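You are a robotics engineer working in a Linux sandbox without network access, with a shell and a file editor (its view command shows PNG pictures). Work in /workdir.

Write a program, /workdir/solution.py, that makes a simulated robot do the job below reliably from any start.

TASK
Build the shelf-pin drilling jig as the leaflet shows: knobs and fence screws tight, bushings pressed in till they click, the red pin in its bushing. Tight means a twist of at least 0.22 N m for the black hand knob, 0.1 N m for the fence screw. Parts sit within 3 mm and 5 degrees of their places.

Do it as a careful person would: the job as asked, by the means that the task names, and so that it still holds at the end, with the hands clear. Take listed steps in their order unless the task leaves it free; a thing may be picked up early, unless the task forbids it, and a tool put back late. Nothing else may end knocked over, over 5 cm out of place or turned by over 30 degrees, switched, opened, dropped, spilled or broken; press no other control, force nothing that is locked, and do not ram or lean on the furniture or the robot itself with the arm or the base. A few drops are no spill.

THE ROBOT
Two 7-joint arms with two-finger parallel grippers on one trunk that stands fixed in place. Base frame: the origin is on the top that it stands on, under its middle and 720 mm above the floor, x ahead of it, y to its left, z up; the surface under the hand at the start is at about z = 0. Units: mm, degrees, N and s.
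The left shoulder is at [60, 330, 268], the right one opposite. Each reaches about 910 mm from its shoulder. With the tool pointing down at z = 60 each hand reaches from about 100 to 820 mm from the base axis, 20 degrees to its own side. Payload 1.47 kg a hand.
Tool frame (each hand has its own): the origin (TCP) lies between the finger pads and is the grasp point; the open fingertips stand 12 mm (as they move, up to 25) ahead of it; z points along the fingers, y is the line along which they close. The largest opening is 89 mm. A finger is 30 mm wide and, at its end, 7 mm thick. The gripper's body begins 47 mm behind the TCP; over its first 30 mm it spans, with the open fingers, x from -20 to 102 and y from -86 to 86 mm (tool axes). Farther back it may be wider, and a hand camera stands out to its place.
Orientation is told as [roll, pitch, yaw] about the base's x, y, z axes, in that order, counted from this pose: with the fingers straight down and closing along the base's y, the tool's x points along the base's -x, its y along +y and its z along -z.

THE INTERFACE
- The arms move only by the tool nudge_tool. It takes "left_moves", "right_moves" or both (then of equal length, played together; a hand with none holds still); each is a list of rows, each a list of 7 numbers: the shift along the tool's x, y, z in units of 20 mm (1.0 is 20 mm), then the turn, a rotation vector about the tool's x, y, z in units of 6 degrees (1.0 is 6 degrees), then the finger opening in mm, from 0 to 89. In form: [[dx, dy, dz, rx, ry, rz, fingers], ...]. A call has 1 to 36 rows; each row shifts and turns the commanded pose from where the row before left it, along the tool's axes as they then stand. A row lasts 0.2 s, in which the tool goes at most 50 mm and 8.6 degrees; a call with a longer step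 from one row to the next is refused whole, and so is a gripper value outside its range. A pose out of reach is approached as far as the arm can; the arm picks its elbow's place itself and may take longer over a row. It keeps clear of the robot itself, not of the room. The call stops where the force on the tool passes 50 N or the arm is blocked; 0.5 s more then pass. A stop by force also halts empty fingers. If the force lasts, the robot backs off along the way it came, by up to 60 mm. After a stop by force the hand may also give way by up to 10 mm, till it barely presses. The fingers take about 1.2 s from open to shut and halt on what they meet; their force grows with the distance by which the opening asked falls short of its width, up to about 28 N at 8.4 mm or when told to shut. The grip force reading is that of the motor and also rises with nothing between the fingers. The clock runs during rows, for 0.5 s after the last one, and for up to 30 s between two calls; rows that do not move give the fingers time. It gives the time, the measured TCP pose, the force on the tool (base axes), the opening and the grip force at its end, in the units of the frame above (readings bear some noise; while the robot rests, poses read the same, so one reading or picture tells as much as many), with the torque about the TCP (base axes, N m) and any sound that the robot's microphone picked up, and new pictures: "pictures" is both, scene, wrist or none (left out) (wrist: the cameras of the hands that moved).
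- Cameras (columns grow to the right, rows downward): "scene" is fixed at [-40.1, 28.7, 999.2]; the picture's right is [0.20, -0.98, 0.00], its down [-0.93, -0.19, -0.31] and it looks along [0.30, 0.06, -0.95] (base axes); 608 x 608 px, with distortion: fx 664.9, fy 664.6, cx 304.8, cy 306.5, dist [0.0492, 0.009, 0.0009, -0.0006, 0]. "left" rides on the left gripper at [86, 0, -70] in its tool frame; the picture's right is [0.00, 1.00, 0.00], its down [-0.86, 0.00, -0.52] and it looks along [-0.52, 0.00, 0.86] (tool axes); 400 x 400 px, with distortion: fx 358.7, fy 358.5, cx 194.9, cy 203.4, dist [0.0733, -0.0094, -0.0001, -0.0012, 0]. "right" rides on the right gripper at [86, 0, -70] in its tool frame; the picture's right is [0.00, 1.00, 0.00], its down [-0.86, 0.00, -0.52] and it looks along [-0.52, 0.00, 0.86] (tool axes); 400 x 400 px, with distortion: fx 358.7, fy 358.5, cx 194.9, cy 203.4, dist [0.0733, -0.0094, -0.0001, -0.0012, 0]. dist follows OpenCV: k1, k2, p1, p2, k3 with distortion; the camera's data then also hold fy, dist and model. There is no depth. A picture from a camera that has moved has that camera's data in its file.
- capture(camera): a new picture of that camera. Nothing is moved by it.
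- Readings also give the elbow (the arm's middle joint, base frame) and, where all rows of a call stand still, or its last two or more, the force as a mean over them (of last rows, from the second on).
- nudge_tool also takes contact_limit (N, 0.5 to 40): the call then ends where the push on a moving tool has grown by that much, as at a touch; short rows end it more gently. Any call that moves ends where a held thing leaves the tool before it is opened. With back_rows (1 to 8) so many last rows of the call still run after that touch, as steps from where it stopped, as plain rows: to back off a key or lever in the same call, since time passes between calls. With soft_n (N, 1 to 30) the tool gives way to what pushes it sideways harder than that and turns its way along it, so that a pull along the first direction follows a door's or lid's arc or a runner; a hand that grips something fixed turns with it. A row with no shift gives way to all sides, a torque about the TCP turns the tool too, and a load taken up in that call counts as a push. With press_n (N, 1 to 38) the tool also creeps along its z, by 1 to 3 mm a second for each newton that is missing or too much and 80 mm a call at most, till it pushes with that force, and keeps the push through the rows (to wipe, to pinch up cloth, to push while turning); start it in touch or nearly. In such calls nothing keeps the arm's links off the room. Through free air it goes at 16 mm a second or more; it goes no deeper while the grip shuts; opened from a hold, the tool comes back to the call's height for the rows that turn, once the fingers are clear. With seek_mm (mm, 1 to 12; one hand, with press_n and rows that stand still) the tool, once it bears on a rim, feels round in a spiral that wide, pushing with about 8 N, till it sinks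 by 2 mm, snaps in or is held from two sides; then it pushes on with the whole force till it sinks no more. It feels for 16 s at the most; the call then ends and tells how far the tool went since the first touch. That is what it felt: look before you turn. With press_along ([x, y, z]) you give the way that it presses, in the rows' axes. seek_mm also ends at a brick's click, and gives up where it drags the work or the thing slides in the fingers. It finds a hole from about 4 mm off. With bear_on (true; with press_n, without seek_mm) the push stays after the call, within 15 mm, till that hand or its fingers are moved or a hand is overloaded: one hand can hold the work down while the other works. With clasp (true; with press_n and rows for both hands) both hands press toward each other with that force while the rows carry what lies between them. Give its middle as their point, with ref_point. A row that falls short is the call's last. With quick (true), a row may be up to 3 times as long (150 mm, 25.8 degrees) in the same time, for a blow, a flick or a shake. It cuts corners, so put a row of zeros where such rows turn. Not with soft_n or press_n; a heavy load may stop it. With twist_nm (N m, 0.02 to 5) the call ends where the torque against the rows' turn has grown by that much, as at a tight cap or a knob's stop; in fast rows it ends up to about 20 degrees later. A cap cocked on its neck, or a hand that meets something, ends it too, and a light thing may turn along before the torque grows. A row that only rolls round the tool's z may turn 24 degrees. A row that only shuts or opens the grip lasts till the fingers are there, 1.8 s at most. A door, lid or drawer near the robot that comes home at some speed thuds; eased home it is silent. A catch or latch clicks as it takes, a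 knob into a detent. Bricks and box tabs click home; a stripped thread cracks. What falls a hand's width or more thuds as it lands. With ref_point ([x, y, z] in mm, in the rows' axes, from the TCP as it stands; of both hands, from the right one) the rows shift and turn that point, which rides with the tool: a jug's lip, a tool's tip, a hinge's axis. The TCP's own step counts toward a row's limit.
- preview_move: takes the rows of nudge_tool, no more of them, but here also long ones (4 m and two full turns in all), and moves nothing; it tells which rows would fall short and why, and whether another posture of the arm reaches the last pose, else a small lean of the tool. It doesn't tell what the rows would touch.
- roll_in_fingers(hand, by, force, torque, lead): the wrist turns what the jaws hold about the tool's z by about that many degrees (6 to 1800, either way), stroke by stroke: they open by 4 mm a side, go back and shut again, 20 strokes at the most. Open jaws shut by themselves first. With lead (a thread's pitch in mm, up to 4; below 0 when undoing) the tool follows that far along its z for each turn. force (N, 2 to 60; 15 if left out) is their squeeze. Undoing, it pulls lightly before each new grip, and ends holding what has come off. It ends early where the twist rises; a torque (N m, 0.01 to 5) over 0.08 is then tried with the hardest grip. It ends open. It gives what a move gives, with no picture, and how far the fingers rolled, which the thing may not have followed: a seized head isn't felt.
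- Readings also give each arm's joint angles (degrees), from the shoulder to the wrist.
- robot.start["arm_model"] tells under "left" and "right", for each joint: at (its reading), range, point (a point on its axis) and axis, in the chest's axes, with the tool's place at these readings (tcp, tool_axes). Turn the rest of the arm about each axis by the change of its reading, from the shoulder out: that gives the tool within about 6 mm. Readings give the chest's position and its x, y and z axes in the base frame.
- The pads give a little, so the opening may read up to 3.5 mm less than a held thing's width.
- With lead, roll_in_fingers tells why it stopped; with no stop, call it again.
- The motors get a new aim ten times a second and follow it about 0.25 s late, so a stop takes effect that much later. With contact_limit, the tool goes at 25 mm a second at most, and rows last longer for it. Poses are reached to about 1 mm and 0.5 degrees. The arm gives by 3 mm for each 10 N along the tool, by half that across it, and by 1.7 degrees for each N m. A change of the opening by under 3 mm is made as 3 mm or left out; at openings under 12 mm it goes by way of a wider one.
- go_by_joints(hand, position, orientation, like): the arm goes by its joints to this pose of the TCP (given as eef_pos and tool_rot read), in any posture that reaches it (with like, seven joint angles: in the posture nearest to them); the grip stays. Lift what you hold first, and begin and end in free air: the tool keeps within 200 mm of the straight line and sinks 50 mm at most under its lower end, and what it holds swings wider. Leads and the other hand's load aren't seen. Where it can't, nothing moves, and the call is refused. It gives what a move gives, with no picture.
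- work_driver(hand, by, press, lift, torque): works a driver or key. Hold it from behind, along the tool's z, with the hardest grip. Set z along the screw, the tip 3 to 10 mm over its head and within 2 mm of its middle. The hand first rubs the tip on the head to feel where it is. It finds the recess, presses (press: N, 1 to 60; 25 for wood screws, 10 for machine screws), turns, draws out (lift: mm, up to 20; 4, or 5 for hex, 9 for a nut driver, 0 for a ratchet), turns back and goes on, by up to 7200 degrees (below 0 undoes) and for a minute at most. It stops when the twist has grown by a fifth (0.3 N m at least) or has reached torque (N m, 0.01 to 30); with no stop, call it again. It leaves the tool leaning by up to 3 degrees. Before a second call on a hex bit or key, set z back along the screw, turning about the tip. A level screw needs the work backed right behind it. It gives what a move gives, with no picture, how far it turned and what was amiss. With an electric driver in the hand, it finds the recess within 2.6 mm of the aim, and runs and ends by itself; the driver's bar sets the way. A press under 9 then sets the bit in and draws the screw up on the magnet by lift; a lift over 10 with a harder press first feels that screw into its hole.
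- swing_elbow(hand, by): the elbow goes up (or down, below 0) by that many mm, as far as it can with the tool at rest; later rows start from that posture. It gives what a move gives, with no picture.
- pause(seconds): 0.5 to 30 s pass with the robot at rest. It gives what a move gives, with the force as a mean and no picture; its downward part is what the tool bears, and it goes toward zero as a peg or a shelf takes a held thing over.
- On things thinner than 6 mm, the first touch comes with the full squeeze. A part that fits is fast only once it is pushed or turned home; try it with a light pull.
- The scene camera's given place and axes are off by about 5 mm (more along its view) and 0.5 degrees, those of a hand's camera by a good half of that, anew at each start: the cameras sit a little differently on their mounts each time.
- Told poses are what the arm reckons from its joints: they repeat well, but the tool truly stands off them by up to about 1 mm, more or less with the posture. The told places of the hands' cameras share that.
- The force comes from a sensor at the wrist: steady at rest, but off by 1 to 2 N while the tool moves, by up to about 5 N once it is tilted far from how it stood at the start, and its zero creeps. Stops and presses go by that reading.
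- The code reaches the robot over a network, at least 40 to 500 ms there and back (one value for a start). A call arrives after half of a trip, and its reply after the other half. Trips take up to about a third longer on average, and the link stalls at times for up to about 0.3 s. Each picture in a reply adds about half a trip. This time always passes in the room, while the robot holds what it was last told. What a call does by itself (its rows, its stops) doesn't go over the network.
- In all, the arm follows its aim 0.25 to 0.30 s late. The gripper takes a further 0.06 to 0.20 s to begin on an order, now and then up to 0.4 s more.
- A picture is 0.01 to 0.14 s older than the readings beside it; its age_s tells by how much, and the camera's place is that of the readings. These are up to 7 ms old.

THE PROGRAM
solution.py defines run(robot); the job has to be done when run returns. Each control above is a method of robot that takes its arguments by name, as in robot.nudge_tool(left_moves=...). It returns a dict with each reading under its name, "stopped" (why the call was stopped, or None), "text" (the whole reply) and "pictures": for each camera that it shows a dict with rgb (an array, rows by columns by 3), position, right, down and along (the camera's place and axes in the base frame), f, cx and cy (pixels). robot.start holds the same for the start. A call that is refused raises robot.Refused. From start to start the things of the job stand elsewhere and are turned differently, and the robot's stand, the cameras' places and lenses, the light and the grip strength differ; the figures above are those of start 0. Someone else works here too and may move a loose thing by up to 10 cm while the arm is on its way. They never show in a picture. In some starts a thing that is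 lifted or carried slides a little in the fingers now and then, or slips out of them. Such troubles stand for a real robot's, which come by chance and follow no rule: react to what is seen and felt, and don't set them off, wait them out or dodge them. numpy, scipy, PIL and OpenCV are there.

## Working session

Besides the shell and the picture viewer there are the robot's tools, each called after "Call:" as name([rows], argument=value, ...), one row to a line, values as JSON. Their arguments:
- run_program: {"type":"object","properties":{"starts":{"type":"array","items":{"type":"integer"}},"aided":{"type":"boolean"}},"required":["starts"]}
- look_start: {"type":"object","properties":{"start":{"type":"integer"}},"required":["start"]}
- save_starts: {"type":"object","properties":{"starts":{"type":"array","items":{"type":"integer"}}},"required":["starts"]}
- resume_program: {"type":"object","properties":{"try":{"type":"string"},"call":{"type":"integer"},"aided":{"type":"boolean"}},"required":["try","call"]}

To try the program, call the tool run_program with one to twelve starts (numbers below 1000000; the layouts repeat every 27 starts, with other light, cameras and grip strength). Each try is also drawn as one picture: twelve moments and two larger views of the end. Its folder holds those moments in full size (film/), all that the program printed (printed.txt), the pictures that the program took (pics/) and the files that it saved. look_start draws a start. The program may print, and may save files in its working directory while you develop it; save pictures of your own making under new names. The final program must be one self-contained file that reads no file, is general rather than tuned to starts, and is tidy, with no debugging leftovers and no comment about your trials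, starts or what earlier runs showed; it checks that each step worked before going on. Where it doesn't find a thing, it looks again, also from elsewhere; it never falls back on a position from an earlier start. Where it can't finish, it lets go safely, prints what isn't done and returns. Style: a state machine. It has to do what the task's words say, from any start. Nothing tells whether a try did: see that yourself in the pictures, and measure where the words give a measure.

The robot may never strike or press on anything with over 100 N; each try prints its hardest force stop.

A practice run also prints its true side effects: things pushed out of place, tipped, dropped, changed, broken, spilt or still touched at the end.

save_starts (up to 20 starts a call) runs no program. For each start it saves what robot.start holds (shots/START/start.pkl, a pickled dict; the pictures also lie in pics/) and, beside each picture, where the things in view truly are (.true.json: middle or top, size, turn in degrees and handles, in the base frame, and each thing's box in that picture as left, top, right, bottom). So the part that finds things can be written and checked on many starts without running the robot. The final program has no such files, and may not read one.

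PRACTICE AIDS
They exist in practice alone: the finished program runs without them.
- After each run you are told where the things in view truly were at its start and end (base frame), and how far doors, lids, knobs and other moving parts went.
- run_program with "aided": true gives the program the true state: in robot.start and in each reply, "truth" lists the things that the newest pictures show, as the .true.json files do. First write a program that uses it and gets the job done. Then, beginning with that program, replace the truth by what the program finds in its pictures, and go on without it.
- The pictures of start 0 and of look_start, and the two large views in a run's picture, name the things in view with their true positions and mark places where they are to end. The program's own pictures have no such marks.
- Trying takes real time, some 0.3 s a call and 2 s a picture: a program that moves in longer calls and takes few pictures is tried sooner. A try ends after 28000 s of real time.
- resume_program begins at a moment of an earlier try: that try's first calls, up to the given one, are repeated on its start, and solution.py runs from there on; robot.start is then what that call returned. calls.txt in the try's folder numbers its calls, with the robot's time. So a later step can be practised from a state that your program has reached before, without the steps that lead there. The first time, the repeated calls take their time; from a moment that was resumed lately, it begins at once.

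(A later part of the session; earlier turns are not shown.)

```bash
cd /workdir && ls && wc -l src/*.py && cat build.sh && cat src/a_head.py src/b_view.py
```

```text
build.sh
cal1.pkl
camlib.py
corpus.py
corpus1.pkl
cview.py
dbg.py
dev.py
e1.py
e2.py
e3.py
e4.py
e5.py
e6.py
ed.py
exp1.py
kin.py
last.sh
lg.sh
lib0.py
lib1.py
m1.png
m2.png
mont.py
montr.py
pic.sh
pics
prog.py
res.py
runs
shots
solution.py
src
src_bak_0210
start0
survey.py
t1.py
t10.py
t11.py
t12.py
t13.py
t14.py
t15.py
t16.py
t2.py
t20.py
t21.py
t22.py
t23.py
t24.py
t25.py
t26.py
t27.py
t3.py
t4.py
t5.py
t6.py
t7.py
t8.py
t9.py
tr.sh
vis.py
x1.py
x2.py
  100 src/a_head.py
  215 src/b_view.py
   99 src/c_edges.py
  170 src/d_kinds.py
  231 src/e_hand.py
  883 src/f_build.py
 1698 total
#!/bin/bash
cd /workdir; cat src/a_head.py src/b_view.py src/c_edges.py src/d_kinds.py src/e_hand.py src/f_build.py > prog.py
if [ "$1" = final ]; then cp prog.py solution.py; else cat prog.py dev.py > solution.py; fi
python -m pyflakes prog.py 2>/dev/null; python -c "import prog"
"""Builds the shelf-pin drilling jig with two arms, their wrist cameras and their sense of touch.

Lengths are in mm, angles in degrees. A pose is (x, y, heading, height of the top). A thing's own y
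runs along its length; on the jig, x points from the guide bar to the fence and y to the pin's end.
"""
from collections import namedtuple
from functools import cached_property, partial
from operator import itemgetter

import cv2
import numpy as np
from scipy.ndimage import gaussian_filter1d, maximum_filter
from scipy.optimize import minimize
from scipy.spatial.transform import Rotation

# The measures of the kit, on the jig and on the trays.
BAR_X, FENCE_X = -22, 25
STUD_YS, SCREW_YS, BUSHING_YS = (-125, 125), (70, -70), (-80, -48, -16, 16, 48, 80)
BASE_TOP, STUD_TOP, SPACER_TOP, BAR_TOP, WASHER_TOP, KNOB_TOP = 18, 74, 38, 56, 58, 80.5
BUSHING_TOP, PIN_TOP, FENCE_TOP, LOOSE_SCREW_TOP, SCREW_TOP = 65, 82, 34, 44, 38.3
PEGS, PEG_RADIUS, PEG_TOP = [(-26, 30), (-26, -30)], 7, 30
STAND_TOP, DRIVER_TOP, PANEL_TOP, PANEL_FOOT = 70, 226, 29.4, 93.7
LEAFLET_HALF, LEAFLET_LENGTH, LEAFLET_LEAN = 210, 300, 26
LOBE, THREAD_PITCH, KNOB_TWIST = 360 / 7, 1.25, 0.34


class Trouble(Exception):
    """A step did not work."""


class OutOfReach(Trouble):
    """An arm fell short of its aim."""


def turn(angle, axis="z"):
    return Rotation.from_euler(axis, angle, degrees=True).as_matrix()


def spot(pose, x, y):
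    """Where the point (x, y) of a thing with this pose lies."""
    return np.asarray(pose[:2], float) + turn(pose[2])[:2, :2] @ (x, y)


def apart(one, other):
    """The level distance between two places or poses."""
    return np.hypot(one[0] - other[0], one[1] - other[1])


def bearing(start, end):
    return np.degrees(np.arctan2(end[1] - start[1], end[0] - start[0]))


def wrap(angle, period):
    return (angle + period / 2) % period - period / 2


def ramp(value, low, high):
    return np.clip((value - low) / (high - low), 0, 1)


def robust_solve(matrix, values, prior, scale):
    """Least squares that ignores outliers; gives the solution and what it leaves unexplained."""
    weights = np.ones(len(values))
    for width in (4 * scale, 2 * scale, scale, scale, scale):
        weighted = matrix.T * weights
        solution = np.linalg.solve(weighted @ matrix + np.diag(prior), weighted @ values)
        rest = values - matrix @ solution
        weights = 1 / (1 + (rest / width) ** 2) ** 2
    return solution, rest


# ---------------------------------------------------------------- the space that things take up

Block = namedtuple("Block", "origin axes low high")


def box(pose, size):
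    """The block of a thing with this half width, half length and height."""
    return Block(np.array([pose[0], pose[1], pose[3]]), turn(pose[2]), -np.array(size), np.array([*size[:2], 0]))


def post(place, top, radius, height):
    """Three blocks that make up an upright cylinder."""
    return [box((*place[:2], heading, top), (0.54 * radius, 0.93 * radius, height)) for heading in (0, 60, 120)]


def lattice(low, high, step):
    """Points that fill the box between two corners."""
    lines = [np.linspace(a, b, int(abs(b - a) / step) + 2) for a, b in zip(low, high)]
    return np.stack(np.meshgrid(*lines), -1).reshape(-1, 3)


def clearance(points, blocks):
    """The least distance from the points to the blocks, below zero where they reach in."""
    least = np.inf
    for origin, axes, low, high in blocks:
        local = (points - origin) @ axes
        out = np.maximum(low - local, local - high)
        least = min(least, (np.linalg.norm(np.maximum(out, 0), axis=1) + np.minimum(out.max(1), 0)).min())
    return least
# ---------------------------------------------------------------- pictures

class View:
    """A wrist picture with the camera's pose, the tool's pose and what stands in front of the lens."""

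    def __init__(self, picture, correction, tcp, tool, blocks):
        self.picture, self.tcp, self.tool, self.blocks = picture, tcp, tool, list(blocks)
        self.rgb = np.asarray(picture["rgb"], np.float32) / 255
        self.linear = self.rgb ** 2.2
        self.remount(correction)

    def remount(self, correction):
        """Shifts and turns the told camera pose, in the camera's own axes."""
        told = camera_axes(self.picture)
        self.eye = np.array(self.picture["position"], float) + told @ correction[:3]
        self.axes = told @ Rotation.from_rotvec(correction[3:]).as_matrix()

    def pixels(self, points):
        lens = self.picture
        ahead = (points - self.eye) @ self.axes
        x, y = (np.clip(ahead[..., k] / np.maximum(ahead[..., 2], 1), -1.5, 1.5) for k in (0, 1))
        k1, k2, p1, p2, k3 = lens.get("dist", [0] * 5)
        r2 = x * x + y * y
        radial = 1 + r2 * (k1 + r2 * (k2 + r2 * k3))
        u = lens["f"] * (x * radial + 2 * p1 * x * y + p2 * (r2 + 2 * x * x)) + lens["cx"]
        v = lens.get("fy", lens["f"]) * (y * radial + p1 * (r2 + 2 * y * y) + 2 * p2 * x * y) + lens["cy"]
        return u.astype(np.float32), v.astype(np.float32)

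    def sample(self, image, points):
        """The image's values at a two-dimensional array of points in space."""
        return cv2.remap(image, *self.pixels(points), cv2.INTER_CUBIC, borderMode=cv2.BORDER_REPLICATE)

    def sees(self, points, blocks=()):
        """Which points lie in the picture with nothing known in front of them."""
        u, v = self.pixels(points)
        rows, columns = self.rgb.shape[:2]
        clear = (u > 4) & (v > 4) & (u < columns - 5) & (v < rows - 5)
        for origin, axes, low, high in (*self.blocks, *blocks):
            start, ray = (self.eye - origin) @ axes, (points - self.eye) @ axes + 1e-9
            first, second = (low - start) / ray, (high - start) / ray
            enter, leave = np.minimum(first, second).max(-1), np.maximum(first, second).min(-1)
            clear &= ~((enter < leave) & (enter > 0) & (enter < 0.98))
        return clear

    @cached_property
    def colours(self):
        """For each pixel, how much it looks like each of the colours of the job."""
        red, green, blue = cv2.split(cv2.GaussianBlur(self.rgb, (0, 0), 0.7))

        def lead(one, other):
            return (one - other) / (one + other + 0.04)

        is_blue = ramp(lead(blue, green), 0.06, 0.14) * ramp(lead(blue, red), 0.15, 0.3)
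        is_table = ramp(lead(green, red), 0.03, 0.08) * ramp(lead(green, blue), -0.08, -0.02)
        is_red = ramp(lead(red, green), 0.15, 0.26)
        is_wood = ramp(lead(red, blue), 0.05, 0.12) * (1 - is_table)
        other = (1 - is_table) * (1 - is_blue) * (1 - is_red)
        is_grey = other * (1 - is_wood)
        is_steel = is_grey * ramp(green, 0.12, 0.22)
        return {"table": is_table, "not table": 1 - is_table, "blue": is_blue, "red": is_red, "other": other,
                "wood": is_wood * (1 - is_red), "grey": is_grey, "steel": is_steel, "red or steel": is_red + is_steel,
                "grey or brass": is_grey + ramp(lead(red, blue), 0.48, 0.58) * (1 - is_red),
                "orange": ramp(lead(red, blue), 0.33, 0.45) * ramp(lead(red, green), 0.1, 0.16),
                "light": np.log(red + green + 0.1)}


def camera_axes(picture):
    axes = np.array([picture["right"], picture["down"], picture["along"]], float).T
    return Rotation.from_matrix(axes).as_matrix()


# ---------------------------------------------------------------- finding things by their colours

class Chart:
    """Views laid onto one level plane, in which shapes are looked for."""

    def __init__(self, views, centre, half, height, step):
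        half = np.broadcast_to(half, 2)
        self.xs, self.ys = (centre[k] + np.arange(-half[k], half[k] + step / 2, step) for k in (0, 1))
        self.points = np.stack(np.broadcast_arrays(self.xs[:, None], self.ys, float(height)), -1)
        self.step, self.views, self.maps = step, views, {}
        self.seen = [view.sees(self.points).astype(np.float32) for view in views]
        self.count = sum(self.seen)

    def colour(self, name):
        """One map of this colour for each view, blank where the view sees nothing."""
        if name not in self.maps:
            self.maps[name] = [seen * view.sample(view.colours[name], self.points)
                               for view, seen in zip(self.views, self.seen)]
        return self.maps[name]

    def grid(self, radius, heading=0):
        """The x and y, in axes of this heading, of the cells round a point."""
        ruler = np.arange(-(radius // self.step), radius // self.step + 1) * self.step
        return np.einsum("ji,jkl->ikl", turn(heading)[:2, :2], np.meshgrid(ruler, ruler, indexing="ij"))

    def mean(self, name, shape, share=0.6):
        """A colour's mean over the shape laid at each point; NaN where too little of it is seen."""
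        kernel = shape.astype(np.float32) / shape.sum()
        total, count, seen = (cv2.filter2D(image, -1, kernel, borderType=cv2.BORDER_CONSTANT)
                              for image in (sum(self.colour(name)), self.count, np.sign(self.count)))
        return np.where(seen > share, total / np.maximum(count, 1e-3), np.nan)

    def ring(self, name, inner, outer, share=0.6):
        distance = np.hypot(*self.grid(outer))
        return self.mean(name, (distance >= inner) & (distance <= outer), share)

    def silhouette(self, eye, solids):
        """The cells that convex solids, each given by points, hide from this eye."""
        cells = np.zeros(self.points.shape[:2], np.float32)
        for points in solids:
            rays = points - eye
            spots = eye[:2] + rays[:, :2] * (self.points[0, 0, 2] - eye[2]) / rays[:, 2:] - self.points[0, 0, :2]
            hull = cv2.convexHull(np.round(16 * spots[:, ::-1] / self.step).astype(np.int32))
            cv2.fillConvexPoly(cells, hull, 1, cv2.LINE_8, 4)
        return cells

    def contrast(self, name, inner, outer):
        """How much more of a colour shows on the inner solids than round them, within the outer ones."""
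        sums = np.zeros((2, 2))
        for view, seen, colour in zip(self.views, self.seen, self.colour(name)):
            sums += [(np.vdot(cells, colour), np.vdot(cells, seen))
                     for cells in (self.silhouette(view.eye, inner), self.silhouette(view.eye, outer))]
        inside, rim = sums[0], sums[1] - sums[0]
        return inside[0] / (inside[1] + 20) - (rim[0] + 20) / (rim[1] + 20)

    def peaks(self, scores, floor, spacing, half, headings=(0,)):
        """The poses near the middle at which the scores, one for each heading, peak, and those scores."""
        scores = np.nan_to_num(scores, nan=-1)
        score, middle = scores.max(0), (self.xs.mean(), self.ys.mean())
        rows, columns = np.nonzero((score == maximum_filter(score, int(2 * spacing / self.step) | 1)) & (score > floor))
        found = []
        for row, column in sorted(zip(rows, columns), key=lambda cell: -score[cell]):
            x, y, top = self.points[row, column]
            if np.all(np.abs(np.subtract((x, y), middle)) <= half) and all(apart((x, y), o) > spacing for o, _ in found):
                found.append(((x, y, headings[scores[:, row, column].argmax()], top), min(1, score[row, column])))
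        return found


def find_board(size, colour, views, centre, half, top):
    """Poses at which a rectangle of this colour lies by itself, best first."""
    chart = Chart(views, centre, np.add(half, size[1] + 20), top, 3)
    headings, scores = np.arange(-45, 46, 3), []
    for heading in headings:
        across, along = (abs(ruler) - extent for ruler, extent in zip(chart.grid(np.hypot(*size[:2]) + 20, heading), size))
        inside, rim = (across < 0) & (along < 0), (np.maximum(across, along) > -8)
        beside = np.minimum(1, chart.mean(colour, (across > 1) & (across < 14) & (along < 0), 0.3))
        beyond = np.nan_to_num(chart.mean(colour, (along > 1) & (along < 14) & (across < 0), 0.2), nan=0.5)
        body = np.minimum(chart.mean(colour, inside), chart.mean(colour, inside & rim, 0.4))
        scores.append(body * (1 - beside) ** 1.5 * (1 - 0.4 * beyond))
    return chart.peaks(scores, 0.25, 25, half, headings)[:5]


def find_round(score, views, centre, half, top):
    """Poses at which the top of a round thing shows, best first."""
    chart = Chart(views, centre, np.add(half, 35), top, 1)
    return chart.peaks([score(chart)], 0.4, 12, half)[:12]


def find_driver(views, centre, half, top):
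    """Poses at which a cross lies on top of an upright orange body."""
    chart, *lower = (Chart(views, centre, np.add(half, 35), top - depth, 1.5) for depth in (0, 30, 60))
    contrast = chart.ring("light", 9, 15) - chart.ring("light", 0, 4.5)
    cross = 0.9 * ramp(contrast, 0.0, 0.15) + 0.1 * ramp(contrast, 0.15, 1)
    body = ramp(sum(level.ring("orange", 10, 20, 0.3) for level in lower), 0.3, 0.9)
    face = chart.ring("wood", 9, 17) + chart.ring("red", 9, 17)
    free = ramp(chart.ring("table", 28, 34, 0.3) + chart.ring("grey", 28, 34, 0.3), 0.0, 0.3)
    return [((x, y, heading, top), score) for (x, y, _, _), score in chart.peaks([cross * body * face * free], 0.3, 12, half)[:3]
            for heading in range(-36, 37, 12)]


def find_leaflet(views, centre, half):
    """The block of the leaflet, which leans back from the line where it meets the table."""
    chart = Chart(views, centre, np.add(half, (90, LEAFLET_HALF + 40)), 0, 4)
    headings, scores = np.arange(-30, 31, 3), []
    for heading in headings:
        back, along = chart.grid(LEAFLET_HALF + 40, heading)
        beyond = abs(along) - LEAFLET_HALF
        paper = np.min([chart.mean("other", (back > 0) & (back < 60) & (abs(along - middle) < 70), 0.3)
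                        for middle in (-140, 0, 140)], 0)
        before = chart.mean("table", (back < 0) & (back > -10) & (beyond < 0), 0.4)
        beside = chart.mean("table", (back > 0) & (back < 20) & (beyond > 0) & (beyond < 30), 0.2)
        scores.append(paper ** 2 * before * (1 + np.nan_to_num(beside, nan=0.5)) / 2)
    return [Block(np.array([x, y, 0]), turn(heading) @ turn(LEAFLET_LEAN, "y"),
                  np.array([0, -LEAFLET_HALF - 8, -40]), np.array([80, LEAFLET_HALF + 8, LEAFLET_LENGTH]))
            for (x, y, heading, _), _ in chart.peaks(scores, 0.2, 40, half, headings)[:1]]


def spacer_score(chart):
    hole = ramp(chart.ring("light", 6, 12) - chart.ring("light", 0, 3), 0.0, 0.3)
    return chart.ring("blue", 6, 13) * (1 - chart.ring("blue", 22, 30, 0.3)) * (0.5 + 0.5 * hole)


def washer_score(chart):
    return chart.ring("grey", 6, 10) * (1 - chart.ring("grey", 14, 18, 0.3))


def knob_score(chart):
    brass = chart.ring("light", 4.5, 7)
    star = ramp(brass - chart.ring("light", 9, 13), 0.2, 0.7)
    bore = ramp(brass - chart.ring("light", 0, 3), 0.1, 0.5)
    return star * bore * chart.ring("grey", 9, 13) * ramp(chart.ring("table", 20, 30, 0.3), 0.1, 0.3)


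def bushing_score(chart):
    bore = ramp(chart.ring("light", 4.5, 8) - chart.ring("light", 0, 2.5), 0.05, 0.4)
    return chart.ring("grey", 4, 8) * (1 - chart.ring("grey", 11, 14, 0.3)) * bore


def pin_score(chart):
    return chart.ring("red", 5, 8.5) * (1 - chart.ring("red", 10.5, 13, 0.3)) * 1.3


def screw_score(chart):
    return chart.ring("grey", 0, 5) * (1 - chart.ring("grey", 6.5, 9, 0.3))
```

```bash
cd /workdir && cat src/c_edges.py src/d_kinds.py
```

```text
# ---------------------------------------------------------------- measuring things by their edges

# An outline lies in a thing's own axes, heights counted from its top. Its mix of red, green and blue
# falls along its normals. Where it faces the camera, the edge that shows lies lower by `drop`.
Outline = namedtuple("Outline", "points normals mix drop")
BRIGHT, RED, BLUE, STEEL = (1, 0, 0), (1, -1.7, 0), (-0.5, -0.5, 1), (-0.7, 0, 1)
HIDDEN = np.nan


def circle(radius, mix, drop=0, centre=(0, 0, 0), tilt=0):
    """A round outline; with a radius below zero, that of a hole."""
    angles = np.linspace(0, 2 * np.pi, max(16, int(4 * abs(radius))), endpoint=False)
    normals = np.c_[np.cos(angles), np.sin(angles), 0 * angles]
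    normals = Rotation.from_euler("y", tilt, degrees=True).apply(normals)
    return Outline(centre + radius * normals, normals, mix, drop)


def rectangle(size, mix, drop=0, shrink=0):
    points, normals = [], []
    for axis, sign in ((0, 1), (0, -1), (1, 1), (1, -1)):
        normal, half = sign * np.eye(3)[axis], size[1 - axis]
        for along in np.linspace(3 - half, half - 3, max(8, int(half / 2))):
            points.append(normal * (size[axis] - shrink) + along * np.eye(3)[1 - axis])
            normals.append(normal)
    return Outline(np.array(points), np.array(normals), mix, drop)


def panel_end(depth, way):
    """The upper (way 1) or the lower (way -1) end of the black panel on the driver's side."""
    points = [(x, 21, -depth) for x in range(-10, 11, 2)] + [(x, 21, -depth - way * z) for x in (-13, 13) for z in range(3, 16, 3)]
    normals = [(0, way, 0)] * 11 + [(1, 0, 0)] * 5 + [(-1, 0, 0)] * 5
    return Outline(np.array(points, float), np.array(normals, float), BRIGHT, 0)


def edge_offsets(view, mix, points, normals, reach):
    """How far along each normal the mix falls most steeply; NaN where there is no clear edge."""
    steps = np.arange(-reach - 0.4, reach + 0.5, 0.2)
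    lines = points[:, None] + steps[:, None] * normals[:, None]
    sideways = np.cross(normals, (0, 0, 0.5))[:, None]
    light = sum(view.sample(view.linear, lines + k * sideways) for k in (-1, 0, 1)) / 3
    fall = -gaussian_filter1d(light @ mix, 1.5, axis=1, order=1, mode="nearest") / 0.2
    rows, peak = np.arange(len(points)), fall[:, 2:-2].argmax(1) + 2
    before, most, after = (fall[rows, peak + k] for k in (-1, 0, 1))
    clear = (most >= np.maximum(before, after)) & (most > 0.05 * (light[rows, peak] @ np.abs(mix)) + 0.002)
    return np.where(clear, steps[peak] + 0.1 * (before - after) / np.minimum(before - 2 * most + after, -1e-9), np.nan)


def edge_equations(view, outlines, pose, reach, blocks):
    """One row for each edge point in sight: how the pose and the camera's mount move it, and its offset."""
    origin, rows = np.array([pose[0], pose[1], pose[3]]), [np.zeros((0, 11))]
    coarse = max(1, np.linalg.norm(view.eye - origin) / 220)
    for points, normals, mix, drop in outlines:
        points, normals = origin + points @ turn(pose[2]).T, normals @ turn(pose[2]).T
        facing = ((view.eye - points) * normals).sum(1) > 0
        points[facing, 2] -= drop
        use = np.isfinite(points[:, 2])
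        use[use] = view.sees(points[use], blocks)
        if use.any():
            points, normals = points[use], normals[use]
            rays = points - view.eye
            across = np.cross(np.cross(normals, (0, 0, 1)), rays)
            across /= (across * normals).sum(1, keepdims=True)
            rows.append(np.c_[across[:, :2], np.radians(np.cross(points - origin, across)[:, 2]), across[:, 2],
                              -across @ view.axes, -np.cross(rays, across) @ view.axes,
                              edge_offsets(view, np.array(mix, float), points, normals, reach * coarse)])
    return np.vstack(rows) / coarse


def fit(views, outlines, pose, reach=4, blocks=(), free=(1, 1, 0, 0)):
    """Moves the pose's free figures till the outlines lie on the edges; also gives the share that does."""
    pose, prior = np.array(pose, float), np.where(free, 0.05, 1e9)
    for span in (reach, max(reach / 2, 1.5), 1.5, 1.0):
        rows = np.vstack([edge_equations(view, outlines, pose, span, blocks) for view in views])
        found = rows[np.isfinite(rows[:, -1])]
        if len(found) < 8:
            return pose, 0.0
        shift, rest = robust_solve(found[:, :4], found[:, -1], prior, span / 3)
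        pose += shift * free
    return pose, np.sum(abs(rest) < 0.5) / len(rows)


def fit_mount(views, things):
    """The correction of a camera's mount under which all views agree on where the things lie."""
    correction, poses = np.zeros(6), np.array([pose for _, pose in things], float)
    for span in (8, 6, 4, 2, 1.2, 1.2):
        rows = []
        for view in views:
            view.remount(correction)
            for k, (outlines, _) in enumerate(things):
                own = edge_equations(view, outlines, poses[k], span, ())
                rows.append(np.c_[np.kron(np.eye(len(things))[k], own[:, :3]), own[:, 4:]])
        rows = np.vstack(rows)
        found = rows[np.isfinite(rows[:, -1])]
        shift, rest = robust_solve(found[:, :-1], found[:, -1], np.full(found.shape[1] - 1, 1e-3), span / 4)
        poses[:, :3] += shift[:-6].reshape(-1, 3)
        correction += shift[-6:]
    return correction, np.sum(abs(rest) < 0.5) / max(len(rows), 1)


# ---------------------------------------------------------------- the things of the job

# size: half width, half length and height. tops: the heights at which its top may be met.
# bite: how far below its top the fingertips take it.
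Kind = namedtuple("Kind", "name size outlines search tops bite body", defaults=[None])
# A round part: its colour, its cylinders as (radius, depth of the upper end, of the lower end), the
# tilts at which it can lie, and how much of its top end is left free when it is picked up lying.
Body = namedtuple("Body", "colour cylinders tilts free")


def board(name, size, colour, outlines, bite=0):
    return Kind(name, size, outlines, partial(find_board, size, colour), (size[2],), bite)


def disc(name, radius, score, outlines, tops, bite, body):
    return Kind(name, (radius, radius, body.cylinders[-1][2]), outlines, partial(find_round, score), tops, bite, body)


def holes(radius, ys, x=0, depth=0):
    return [circle(-radius, BRIGHT, centre=(x, y, -depth)) for y in ys]


BASE = board("base", (55, 146, BASE_TOP), "other",
             [rectangle((55, 146), BRIGHT, HIDDEN, 0.4), *holes(3.5, SCREW_YS, FENCE_X, 4)])
BASE_CLOSE_UP = [rectangle((55, 146), BRIGHT, 0, 0.4), *BASE.outlines[1:]]
BAR = board("guide bar", (18, 143, 18), "red",
            [rectangle((18, 143), RED, 18, 0.1), *holes(6.2, BUSHING_YS), *holes(4.4, STUD_YS)], 14)
FENCE = board("fence", (10, 100, 20), "other", [rectangle((10, 100), BRIGHT, HIDDEN, 0.3), *holes(3.3, SCREW_YS)], 12)
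BUSHING_TRAY = board("bushing tray", (45, 72.5, 24), "other", [rectangle((45, 72.5), BRIGHT, HIDDEN, 0.3)])
PARTS_TRAY = board("parts tray", (45, 72.5, 18), "other", [rectangle((45, 72.5), BRIGHT, HIDDEN, 0.3)])
SPACER = disc("spacer", 14, spacer_score, [circle(13.7, BLUE, HIDDEN), circle(-4.6, BLUE)], (20,), 14,
              Body("blue", [(14, 0, 20)], (90,), 11))
WASHER = disc("washer", 12, washer_score, [circle(11.7, STEEL, 0.3)], (20, PEG_TOP, 2), 5,
              Body("steel", [(12, 0, 2)], (25, 50), 0))
LEANING_WASHER = WASHER._replace(name="leaning washer", outlines=[circle(11.7, STEEL, 0.3, tilt=29)], tops=(25.4,))
KNOB = disc("knob", 17, knob_score, [circle(7.6, BRIGHT), circle(-4.4, BRIGHT)], (22.5,), 13.5,
            Body("grey or brass", [(15, 0, 12), (9.5, 12, 22.5)], (53, 180), 14.5))
BUSHING = disc("bushing", 9, bushing_score, [circle(8.6, STEEL, HIDDEN)], (33,), 6.5,
               Body("steel", [(9, 0, 9), (6, 9, 25)], (80, 180), 12))
PIN = disc("pin", 9, pin_score, [circle(9, RED, 13.5, (0, 0, -1.5))], (49,), 13,
           Body("red or steel", [(9, 0, 15), (2.5, 15, 47)], (90, 180), 19))
SCREW = disc("screw", 5.4, screw_score, [circle(5.3, STEEL, HIDDEN, (0, 0, -0.5))], (38,), 7,
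             Body("steel", [(5.4, 0, 4), (3, 4, 34)], (84, 180), 11))
DRIVER = Kind("driver", (21, 21, 220), [panel_end(PANEL_TOP, 1), panel_end(PANEL_FOOT, -1)], find_driver, (DRIVER_TOP,), 49.5)
STAND_OUTLINES = [rectangle((35, 52), BRIGHT)]
UNIT_CIRCLE = circle(1, BRIGHT).points


class Thing:
    """A thing of some kind at some pose. Its colours fit by `score`, and this `share` of its edges shows.

    If it has fallen, its top leans towards its heading by `tilt`.
    """

    def __init__(self, kind, pose, score=1.0, share=1.0, tilt=0):
        self.kind, self.pose, self.score, self.share, self.tilt = kind, np.array(pose, float), score, share, tilt

    @property
    def is_round(self):
        return self.kind.body is not None

    @property
    def axes(self):
        return turn(self.pose[2]) @ turn(self.tilt, "y")

    def point(self, depth):
        """The point of its axis at this depth below its top."""
        return self.pose[[0, 1, 3]] - depth * self.axes[:, 2]

    @property
    def middle(self):
        return self.point(self.kind.size[2] / 2)

    @property
    def blocks(self):
        x, y, height = self.kind.size
        if self.tilt:
            x, y, half = abs(turn(self.tilt, "y")) @ (x, y, height / 2)
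            return [box((*self.middle[:2], self.pose[2], self.middle[2] + half), (x, y, 2 * half))]
        return post(self.pose, self.pose[3], x, height) if self.is_round else [box(self.pose, self.kind.size)]

    def solids(self, margin=0):
        """Points on the rims of each of its cylinders, swollen by the margin."""
        axes = self.axes
        return [np.vstack([self.pose[[0, 1, 3]] + ((radius + margin) * UNIT_CIRCLE - (0, 0, depth)) @ axes.T
                           for depth in (upper - margin, lower + margin)])
                for radius, upper, lower in self.kind.body.cylinders]

    def measured(self, views, reach=4, blocks=()):
        pose, share = fit(views, self.kind.outlines, self.pose, reach, blocks, (1, 1, not self.is_round, 0))
        return Thing(self.kind, pose, self.score, share)


def find(kind, views, centre, half, pegs=(), least=0.5, hints=()):
    """The things of this kind that the views show round this place, best first."""
    guesses = [Thing(kind, *guess) for top in kind.tops for guess in kind.search(views, centre, half, top)]
    things = [guess.measured(views, reach) for guess in (*guesses, *hints) for reach in (2, 5)]
    if kind is WASHER:
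        things += [leaning_washer(views, guess, peg) for guess in guesses for peg in pegs
                   if 8 < apart(guess.pose, peg) < 24]
    found = []
    for thing in sorted(things, key=lambda thing: -thing.share * thing.score):
        if thing.share > least and all(apart(thing.pose, other.pose) > 1.7 * kind.size[0] for other in found):
            found.append(thing)
    return found


def leaning_washer(views, washer, peg):
    """The washer, taken to lean with its high edge on this peg."""
    for reach in (5, 2):
        pose = (*washer.pose[:2], bearing(peg, washer.pose), *LEANING_WASHER.tops)
        washer = Thing(LEANING_WASHER, pose, washer.score).measured(views, reach)
    return washer


def fallen(kind, x, y, height, heading, tilt):
    """A thing with its middle at this place."""
    top = np.array([x, y, height]) + (turn(heading) @ turn(tilt, "y"))[:, 2] * kind.size[2] / 2
    return Thing(kind, (*top[:2], heading, top[2]), tilt=tilt)


def rest_height(kind, tilt):
    """How high a round part's middle is over what it rests on."""
    return -np.vstack(fallen(kind, 0, 0, 0, 0, tilt).solids())[:, 2].min()


def fit_fallen(kind, views, place, floor, step):
    """The round part, upright or not, whose silhouettes best fit the views round this place on this floor."""
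    chart = Chart(views, place, kind.size[2] / 2 + 24, floor + rest_height(kind, kind.body.tilts[0]), step)

    def misfit(figures):
        thing = fallen(kind, *figures)
        return -chart.contrast(kind.body.colour, *([np.maximum(points, (-np.inf, -np.inf, floor))
                                                    for points in thing.solids(margin)] for margin in (0, 3)))

    def refined(figures, steps):
        moves = np.diag(steps)[np.nonzero(steps)[0]]
        best = minimize(lambda amounts: misfit(figures + amounts @ moves), np.zeros(len(moves)), method="Nelder-Mead",
                        options={"initial_simplex": np.eye(len(moves) + 1, len(moves), -1), "xatol": 0.05, "fatol": 0.003})
        return best.fun, figures + best.x @ moves

    guesses = [(*place[:2], top - kind.size[2] / 2, 0, 0) for top in kind.tops if 0 < top - floor < kind.size[2]]
    for tilt in (0, *kind.body.tilts):
        choice = [(*place[:2], floor + rest_height(kind, tilt), heading, tilt) for heading in range(0, 180, 20)]
        heading = min(choice, key=misfit)[3]
        guesses += [(*choice[0][:3], heading + flip, tilt) for flip in ((0, 180) if tilt % 180 else (0,))]
    fits = [refined(np.array(guess), (4, 4, 0, 15 * (guess[4] % 180 > 0), 0)) for guess in guesses]
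    fits += [refined(figures, (-2, -2, 0, -8, 0)) for _, figures in fits if figures[4] % 180]
    fits += [(value + 0.05, figures) for value, figures in
             (refined(figures, (1, 1, 2, 5, -10)) for _, figures in sorted(fits, key=itemgetter(0))[:3] if figures[4] % 180)]
    best = min(fits, key=itemgetter(0))
    thing = fallen(kind, *best[1])
    thing.score = -best[0]
    return thing


def find_fallen(kind, views, centre, half, floor_at):
    """The round parts of this kind, fallen or not, that the views show round this place, best first."""
    colour, (radius, _, height), spots = kind.body.colour, kind.size, []
    span = np.hypot(radius, height / 2) + 3
    for floor in (0, BASE_TOP, BUSHING_TRAY.size[2]):
        chart = Chart(views, centre, np.add(half, 35), floor + rest_height(kind, kind.body.tilts[0]), 1.5)
        alone = 1 - chart.ring(colour, span, span + 6, 0.2)
        score = np.sqrt(np.clip(chart.ring(colour, 0, span - 3, 0.4) * (span - 3) ** 2 / (radius * height / 2 + 1), 0, 4)) / 2
        spots += [(value, pose, floor) for pose, value in chart.peaks([score * alone], 0.2, 12, half) if floor_at(pose) == floor]
    things = [fit_fallen(kind, [view for view in views if view.sees(np.array(pose)[None, [0, 1, 3]])[0]], pose, floor, 1)
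              for _, pose, floor in sorted(spots, reverse=True)[:20]]
    return sorted((thing for thing in things if thing.score > 0.45), key=lambda thing: -thing.score)
```

```bash
cd /workdir && cat src/e_hand.py
```

```text
# ---------------------------------------------------------------- the hands

DOWN = np.diag([-1.0, 1.0, -1.0])
SHOULDERS = {"left": (60, 330), "right": (60, -330)}
WIDE, ALONG = 89, -90
LOW, HIGH = 160, 320
PARKS = {"left": (300, 540, HIGH), "right": (300, -540, HIGH)}
PARKED_JOINTS = {"left": [-41, -30, 0, 122, 0, 88, 49], "right": [-41, -30, 0, 122, 0, 88, -131]}

# A held thing: its kind, its width between the fingers, where the middle of its top lies in tool axes,
# its heading less the tool's yaw, the hand's place and yaw when it took the thing, and its tilt.
Load = namedtuple("Load", "kind width offset skew origin yaw tilt", defaults=[0])


def fingertips(opening):
    """How far the fingertips stand ahead of the TCP."""
    return np.interp(opening, (28, 36, 45, 60, 89), (25.2, 24.6, 23.5, 21.2, 12.3))


def hand_shape(opening):
    """Points that fill the fingers and the body of a hand, in tool axes."""
    half, tip = opening / 2, fingertips(opening)
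    finger = np.vstack([lattice((-14.5, half, tip - 17), (14.5, half + 7, tip), 4),
                        lattice((-15, half, tip - 38), (15, half + 12, tip - 17), 6),
                        lattice((-20, half, -47), (20, half + 24, tip - 38), 12),
                        lattice((-20, 0, -77), (20, half + 42, -47), 12)])
    return np.vstack([finger, finger * (1, -1, 1), lattice((20, -35, -110), (110, 35, -47), 18),
                      lattice((-45, -45, -250), (45, 45, -77), 30)])


class Hand:
    """An arm with its gripper and its camera. The tool points down unless it is swung; its yaw is not wrapped."""

    def __init__(self, robot, side):
        self.robot, self.side, self.reply = robot, side, robot.start
        self.correction, self.bias, self.lens_to_tcp = np.zeros(6), np.zeros(3), None
        self.aim, self.axes, self.load = self.tcp, self.tool, None
        self.opening = min(WIDE, float(self.width))

    def reading(self, name):
        return np.array(self.reply[f"{self.side}_{name}"], float)

    @property
    def tcp(self):
        return self.reading("eef_pos") - self.bias

    @property
    def tool(self):
        return Rotation.from_euler("xyz", self.reading("tool_rot"), degrees=True).as_matrix() @ DOWN

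    @property
    def width(self):
        return self.reading("gripper_width")

    @property
    def twist(self):
        return self.reading("wrist_torque")[2]

    @property
    def heard_click(self):
        return any(sound in str(self.reply.get("heard")) for sound in ("click", "snap"))

    @property
    def yaw(self):
        """The yaw that is thought commanded, with as many whole turns as the wrist has made."""
        wrist = self.joints[6] * (1 if self.side == "left" else -1)
        near = bearing(SHOULDERS[self.side], self.tcp) - 180 + wrist
        return near + wrap(bearing((0, 0), -self.axes[:2, 0]) - near, 360)

    @property
    def joints(self):
        return self.reading("joint angles")

    def reaches(self, place):
        """Whether the arm stretches as far as this place."""
        return np.hypot(apart(place, SHOULDERS[self.side]), place[2] - 32) < 700

    def yaw_range(self, place):
        """The yaws that the wrist allows over this place."""
        azimuth = bearing(SHOULDERS[self.side], place)
        return azimuth - 345, azimuth - 12

    def shape(self, place, axes, opening=None):
        """Points that fill the hand and its load with the TCP at this place."""
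        points = hand_shape(self.width if opening is None else opening)
        if self.load:
            x, y, height = self.load.kind.size
            own = lattice((-x, -y, -height), (x, y, 0), 20) @ (DOWN @ turn(self.load.skew)).T
            points = np.vstack([points, self.load.offset + own])
        return place + points @ axes.T

    def note(self, reply, astray=False):
        """Takes in a reply, draws the pose that is thought commanded towards the measured one, and checks the load."""
        self.reply = reply
        error = Rotation.from_matrix(self.tool @ self.axes.T).as_rotvec()
        astray = astray or np.linalg.norm(self.tcp - self.aim) > 3 or np.degrees(np.linalg.norm(error)) > 4
        if astray or np.linalg.norm(self.reading("contact_force")) < 2.5:
            trust = 1 if astray else 0.5
            self.aim = self.aim + trust * (self.tcp - self.aim)
            self.axes = Rotation.from_rotvec(trust * error).as_matrix() @ self.axes
        if self.load and self.width < self.load.width - 3.5:
            name, self.load = self.load.kind.name, None
            raise Trouble(f"the {name} has slipped from the fingers")

    def play(self, path, **options):
        """Runs a list of (place, tool axes) as rows; tells whether the robot stopped it."""
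        for first in range(0, len(path), 36):
            rows = []
            for place, axes in path[first:first + 36]:
                shift = self.axes.T @ (place - self.aim) / 20
                spin = Rotation.from_matrix(self.axes.T @ axes).as_rotvec(degrees=True) / 6
                rows.append([float(value) for value in (*shift, *spin, self.opening)])
                self.aim, self.axes = place, axes
            self.reply = self.robot.nudge_tool(**{f"{self.side}_moves": rows}, **options)
            if self.reply["stopped"]:
                break
        self.note(self.reply, astray=bool(self.reply["stopped"]))
        return bool(self.reply["stopped"])

    def line(self, waypoints, step, spin=8):
        """The path through a list of (place, yaw), in short enough rows."""
        path, start, yaw = [], self.aim, self.yaw
        for end, end_yaw in waypoints:
            end = np.array(end, float)
            count = int(np.ceil(max(np.linalg.norm(end - start) / step, abs(end_yaw - yaw) / spin, 1)))
            places, yaws = np.linspace(start, end, count + 1)[1:], np.linspace(yaw, end_yaw, count + 1)[1:]
            path += [(place, turn(angle) @ DOWN) for place, angle in zip(places, yaws)]
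            start, yaw = end, end_yaw
        return path

    def follow(self, path, **options):
        """Plays a path till the arm gets to its end or the robot stops it; tells whether it did that."""
        end, axes = path[-1]
        for _ in range(3):
            if self.play(path, **options):
                return True
            gap, path = np.linalg.norm(self.tcp - end), path[-1:]
            if gap < 6:
                return False
            if gap > 40 or np.degrees(Rotation.from_matrix(axes.T @ self.axes).magnitude()) > 8:
                break
        raise OutOfReach(f"the {self.side} hand did not get to its place")

    def move(self, *waypoints, step=40):
        """Goes through free air by a list of (place, yaw)."""
        path = self.line(waypoints, step)
        if self.follow(path + path[-1:]):
            raise Trouble(f"the {self.side} hand was stopped on its way")

    def settle(self, place, yaw):
        """Goes a short way, and corrects till the hand and the foot of its load are measured to be there."""
        place, foot = np.array(place, float), (0, 0, -max(60, self.load.kind.size[2] if self.load else 0))
        self.move((place, yaw), step=15)
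        for _ in range(4):
            shift, error = place - self.tcp, Rotation.from_matrix(turn(yaw) @ DOWN @ self.tool.T).as_rotvec()
            worst = max(np.linalg.norm(shift * (1, 1, 0.5)), np.linalg.norm((shift + np.cross(error, foot))[:2]))
            if worst < 0.5 and np.degrees(np.linalg.norm(error)) < 0.5:
                break
            self.play([(self.aim + 0.6 * shift, Rotation.from_rotvec(0.6 * error).as_matrix() @ self.axes)])

    def glide(self, place, step, limit=None):
        """Goes straight to a place without turning; tells whether a touch of `limit` newtons ended that."""
        places = np.linspace(self.aim, place, int(np.linalg.norm(place - self.aim) / step) + 2)[1:]
        return self.follow([(place, self.axes) for place in places], **({"contact_limit": limit} if limit else {}))

    def slide(self, height, step, limit=None):
        """Glides up or down."""
        return self.glide(np.array([*self.aim[:2], height]), step, limit)

    def swing(self, place, axes):
        """Goes straight through free air to a pose in which the tool need not point down."""
        spin = Rotation.from_matrix(axes @ self.axes.T).as_rotvec(degrees=True)
        count = int(max(np.linalg.norm(place - self.aim) / 20, np.linalg.norm(spin) / 5)) + 1
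        path = [(self.aim + part * (place - self.aim), Rotation.from_rotvec(part * spin, degrees=True).as_matrix() @ self.axes)
                for part in np.linspace(0, 1, count + 1)[1:]]
        if self.follow(path + path[-1:]):
            raise Trouble(f"the {self.side} hand was stopped on its way")

    def stand_up(self):
        """Draws a swung hand back along its fingers, and points it down again."""
        if self.axes[2, 2] > -0.99:
            self.swing(self.aim - 170 * self.axes[:, 2], self.axes)
            self.swing(self.aim, Rotation.align_vectors([0, 0, -1], self.axes[:, 2])[0].as_matrix() @ self.axes)

    def roll(self, angle, spin=23, **options):
        """Turns clockwise, seen from above; tells whether the robot stopped that."""
        angles = np.linspace(0, angle, int(abs(angle) / spin) + 2)[1:]
        return self.play([(self.aim, self.axes @ turn(part)) for part in angles], **options)

    def seek(self):
        """Feels round for a hole with the held thing, and pushes it in."""
        rows = [[0, 0, 0, 0, 0, 0, self.opening]] * 2
        self.note(self.robot.nudge_tool(**{f"{self.side}_moves": rows}, press_n=6, seek_mm=3), astray=True)

    def take_posture(self, joints):
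        """Brings the arm into the posture nearest to these joint angles, with the tool where it is."""
        pose = {"position": self.reading("eef_pos").tolist(), "orientation": self.reading("tool_rot").tolist()}
        self.note(self.robot.go_by_joints(hand=self.side, like=[float(angle) for angle in joints], **pose), astray=True)

    def swing_out(self):
        """Swings the elbow outwards, so that the arm can fold further."""
        if self.joints[2] > -25:
            swing = -45 - self.joints[2]
            self.take_posture(self.joints + swing * np.array([-0.7, 0, 1, 0, 1, 0, -0.7]))

    def grip(self, opening):
        self.opening = opening
        self.play([(self.aim, self.axes)])

    def look(self):
        picture = self.robot.capture(camera=self.side)["pictures"][self.side]
        tcp, half, tip = self.tcp, self.width / 2, fingertips(self.width)
        if self.lens_to_tcp is not None:
            tcp[:2] = (picture["position"] + camera_axes(picture) @ self.lens_to_tcp)[:2]
        margin = 7 if self.lens_to_tcp is None else 1.5
        fingers = [Block(tcp, self.tool, np.array([-15, low, -60]) - margin, np.array([15, high, tip]) + margin)
                   for low, high in ((half, half + 40), (-half - 40, -half))]
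        return View(picture, self.correction, tcp, self.tool, fingers)

    def calibrate(self, views, correction):
        """Takes the camera's correction, and ties the pose readings to the camera's poses in these views."""
        matrix = np.vstack([np.c_[np.eye(3, 2), camera_axes(view.picture)] for view in views])
        gaps = np.concatenate([view.tcp - view.picture["position"] for view in views])
        solution = np.linalg.lstsq(matrix, gaps, rcond=None)[0]
        self.correction, self.lens_to_tcp = correction, solution[2:]
        self.shift_readings((*solution[:2], 0))

    def shift_readings(self, excess):
        self.bias, self.aim = self.bias + excess, self.aim - excess
```

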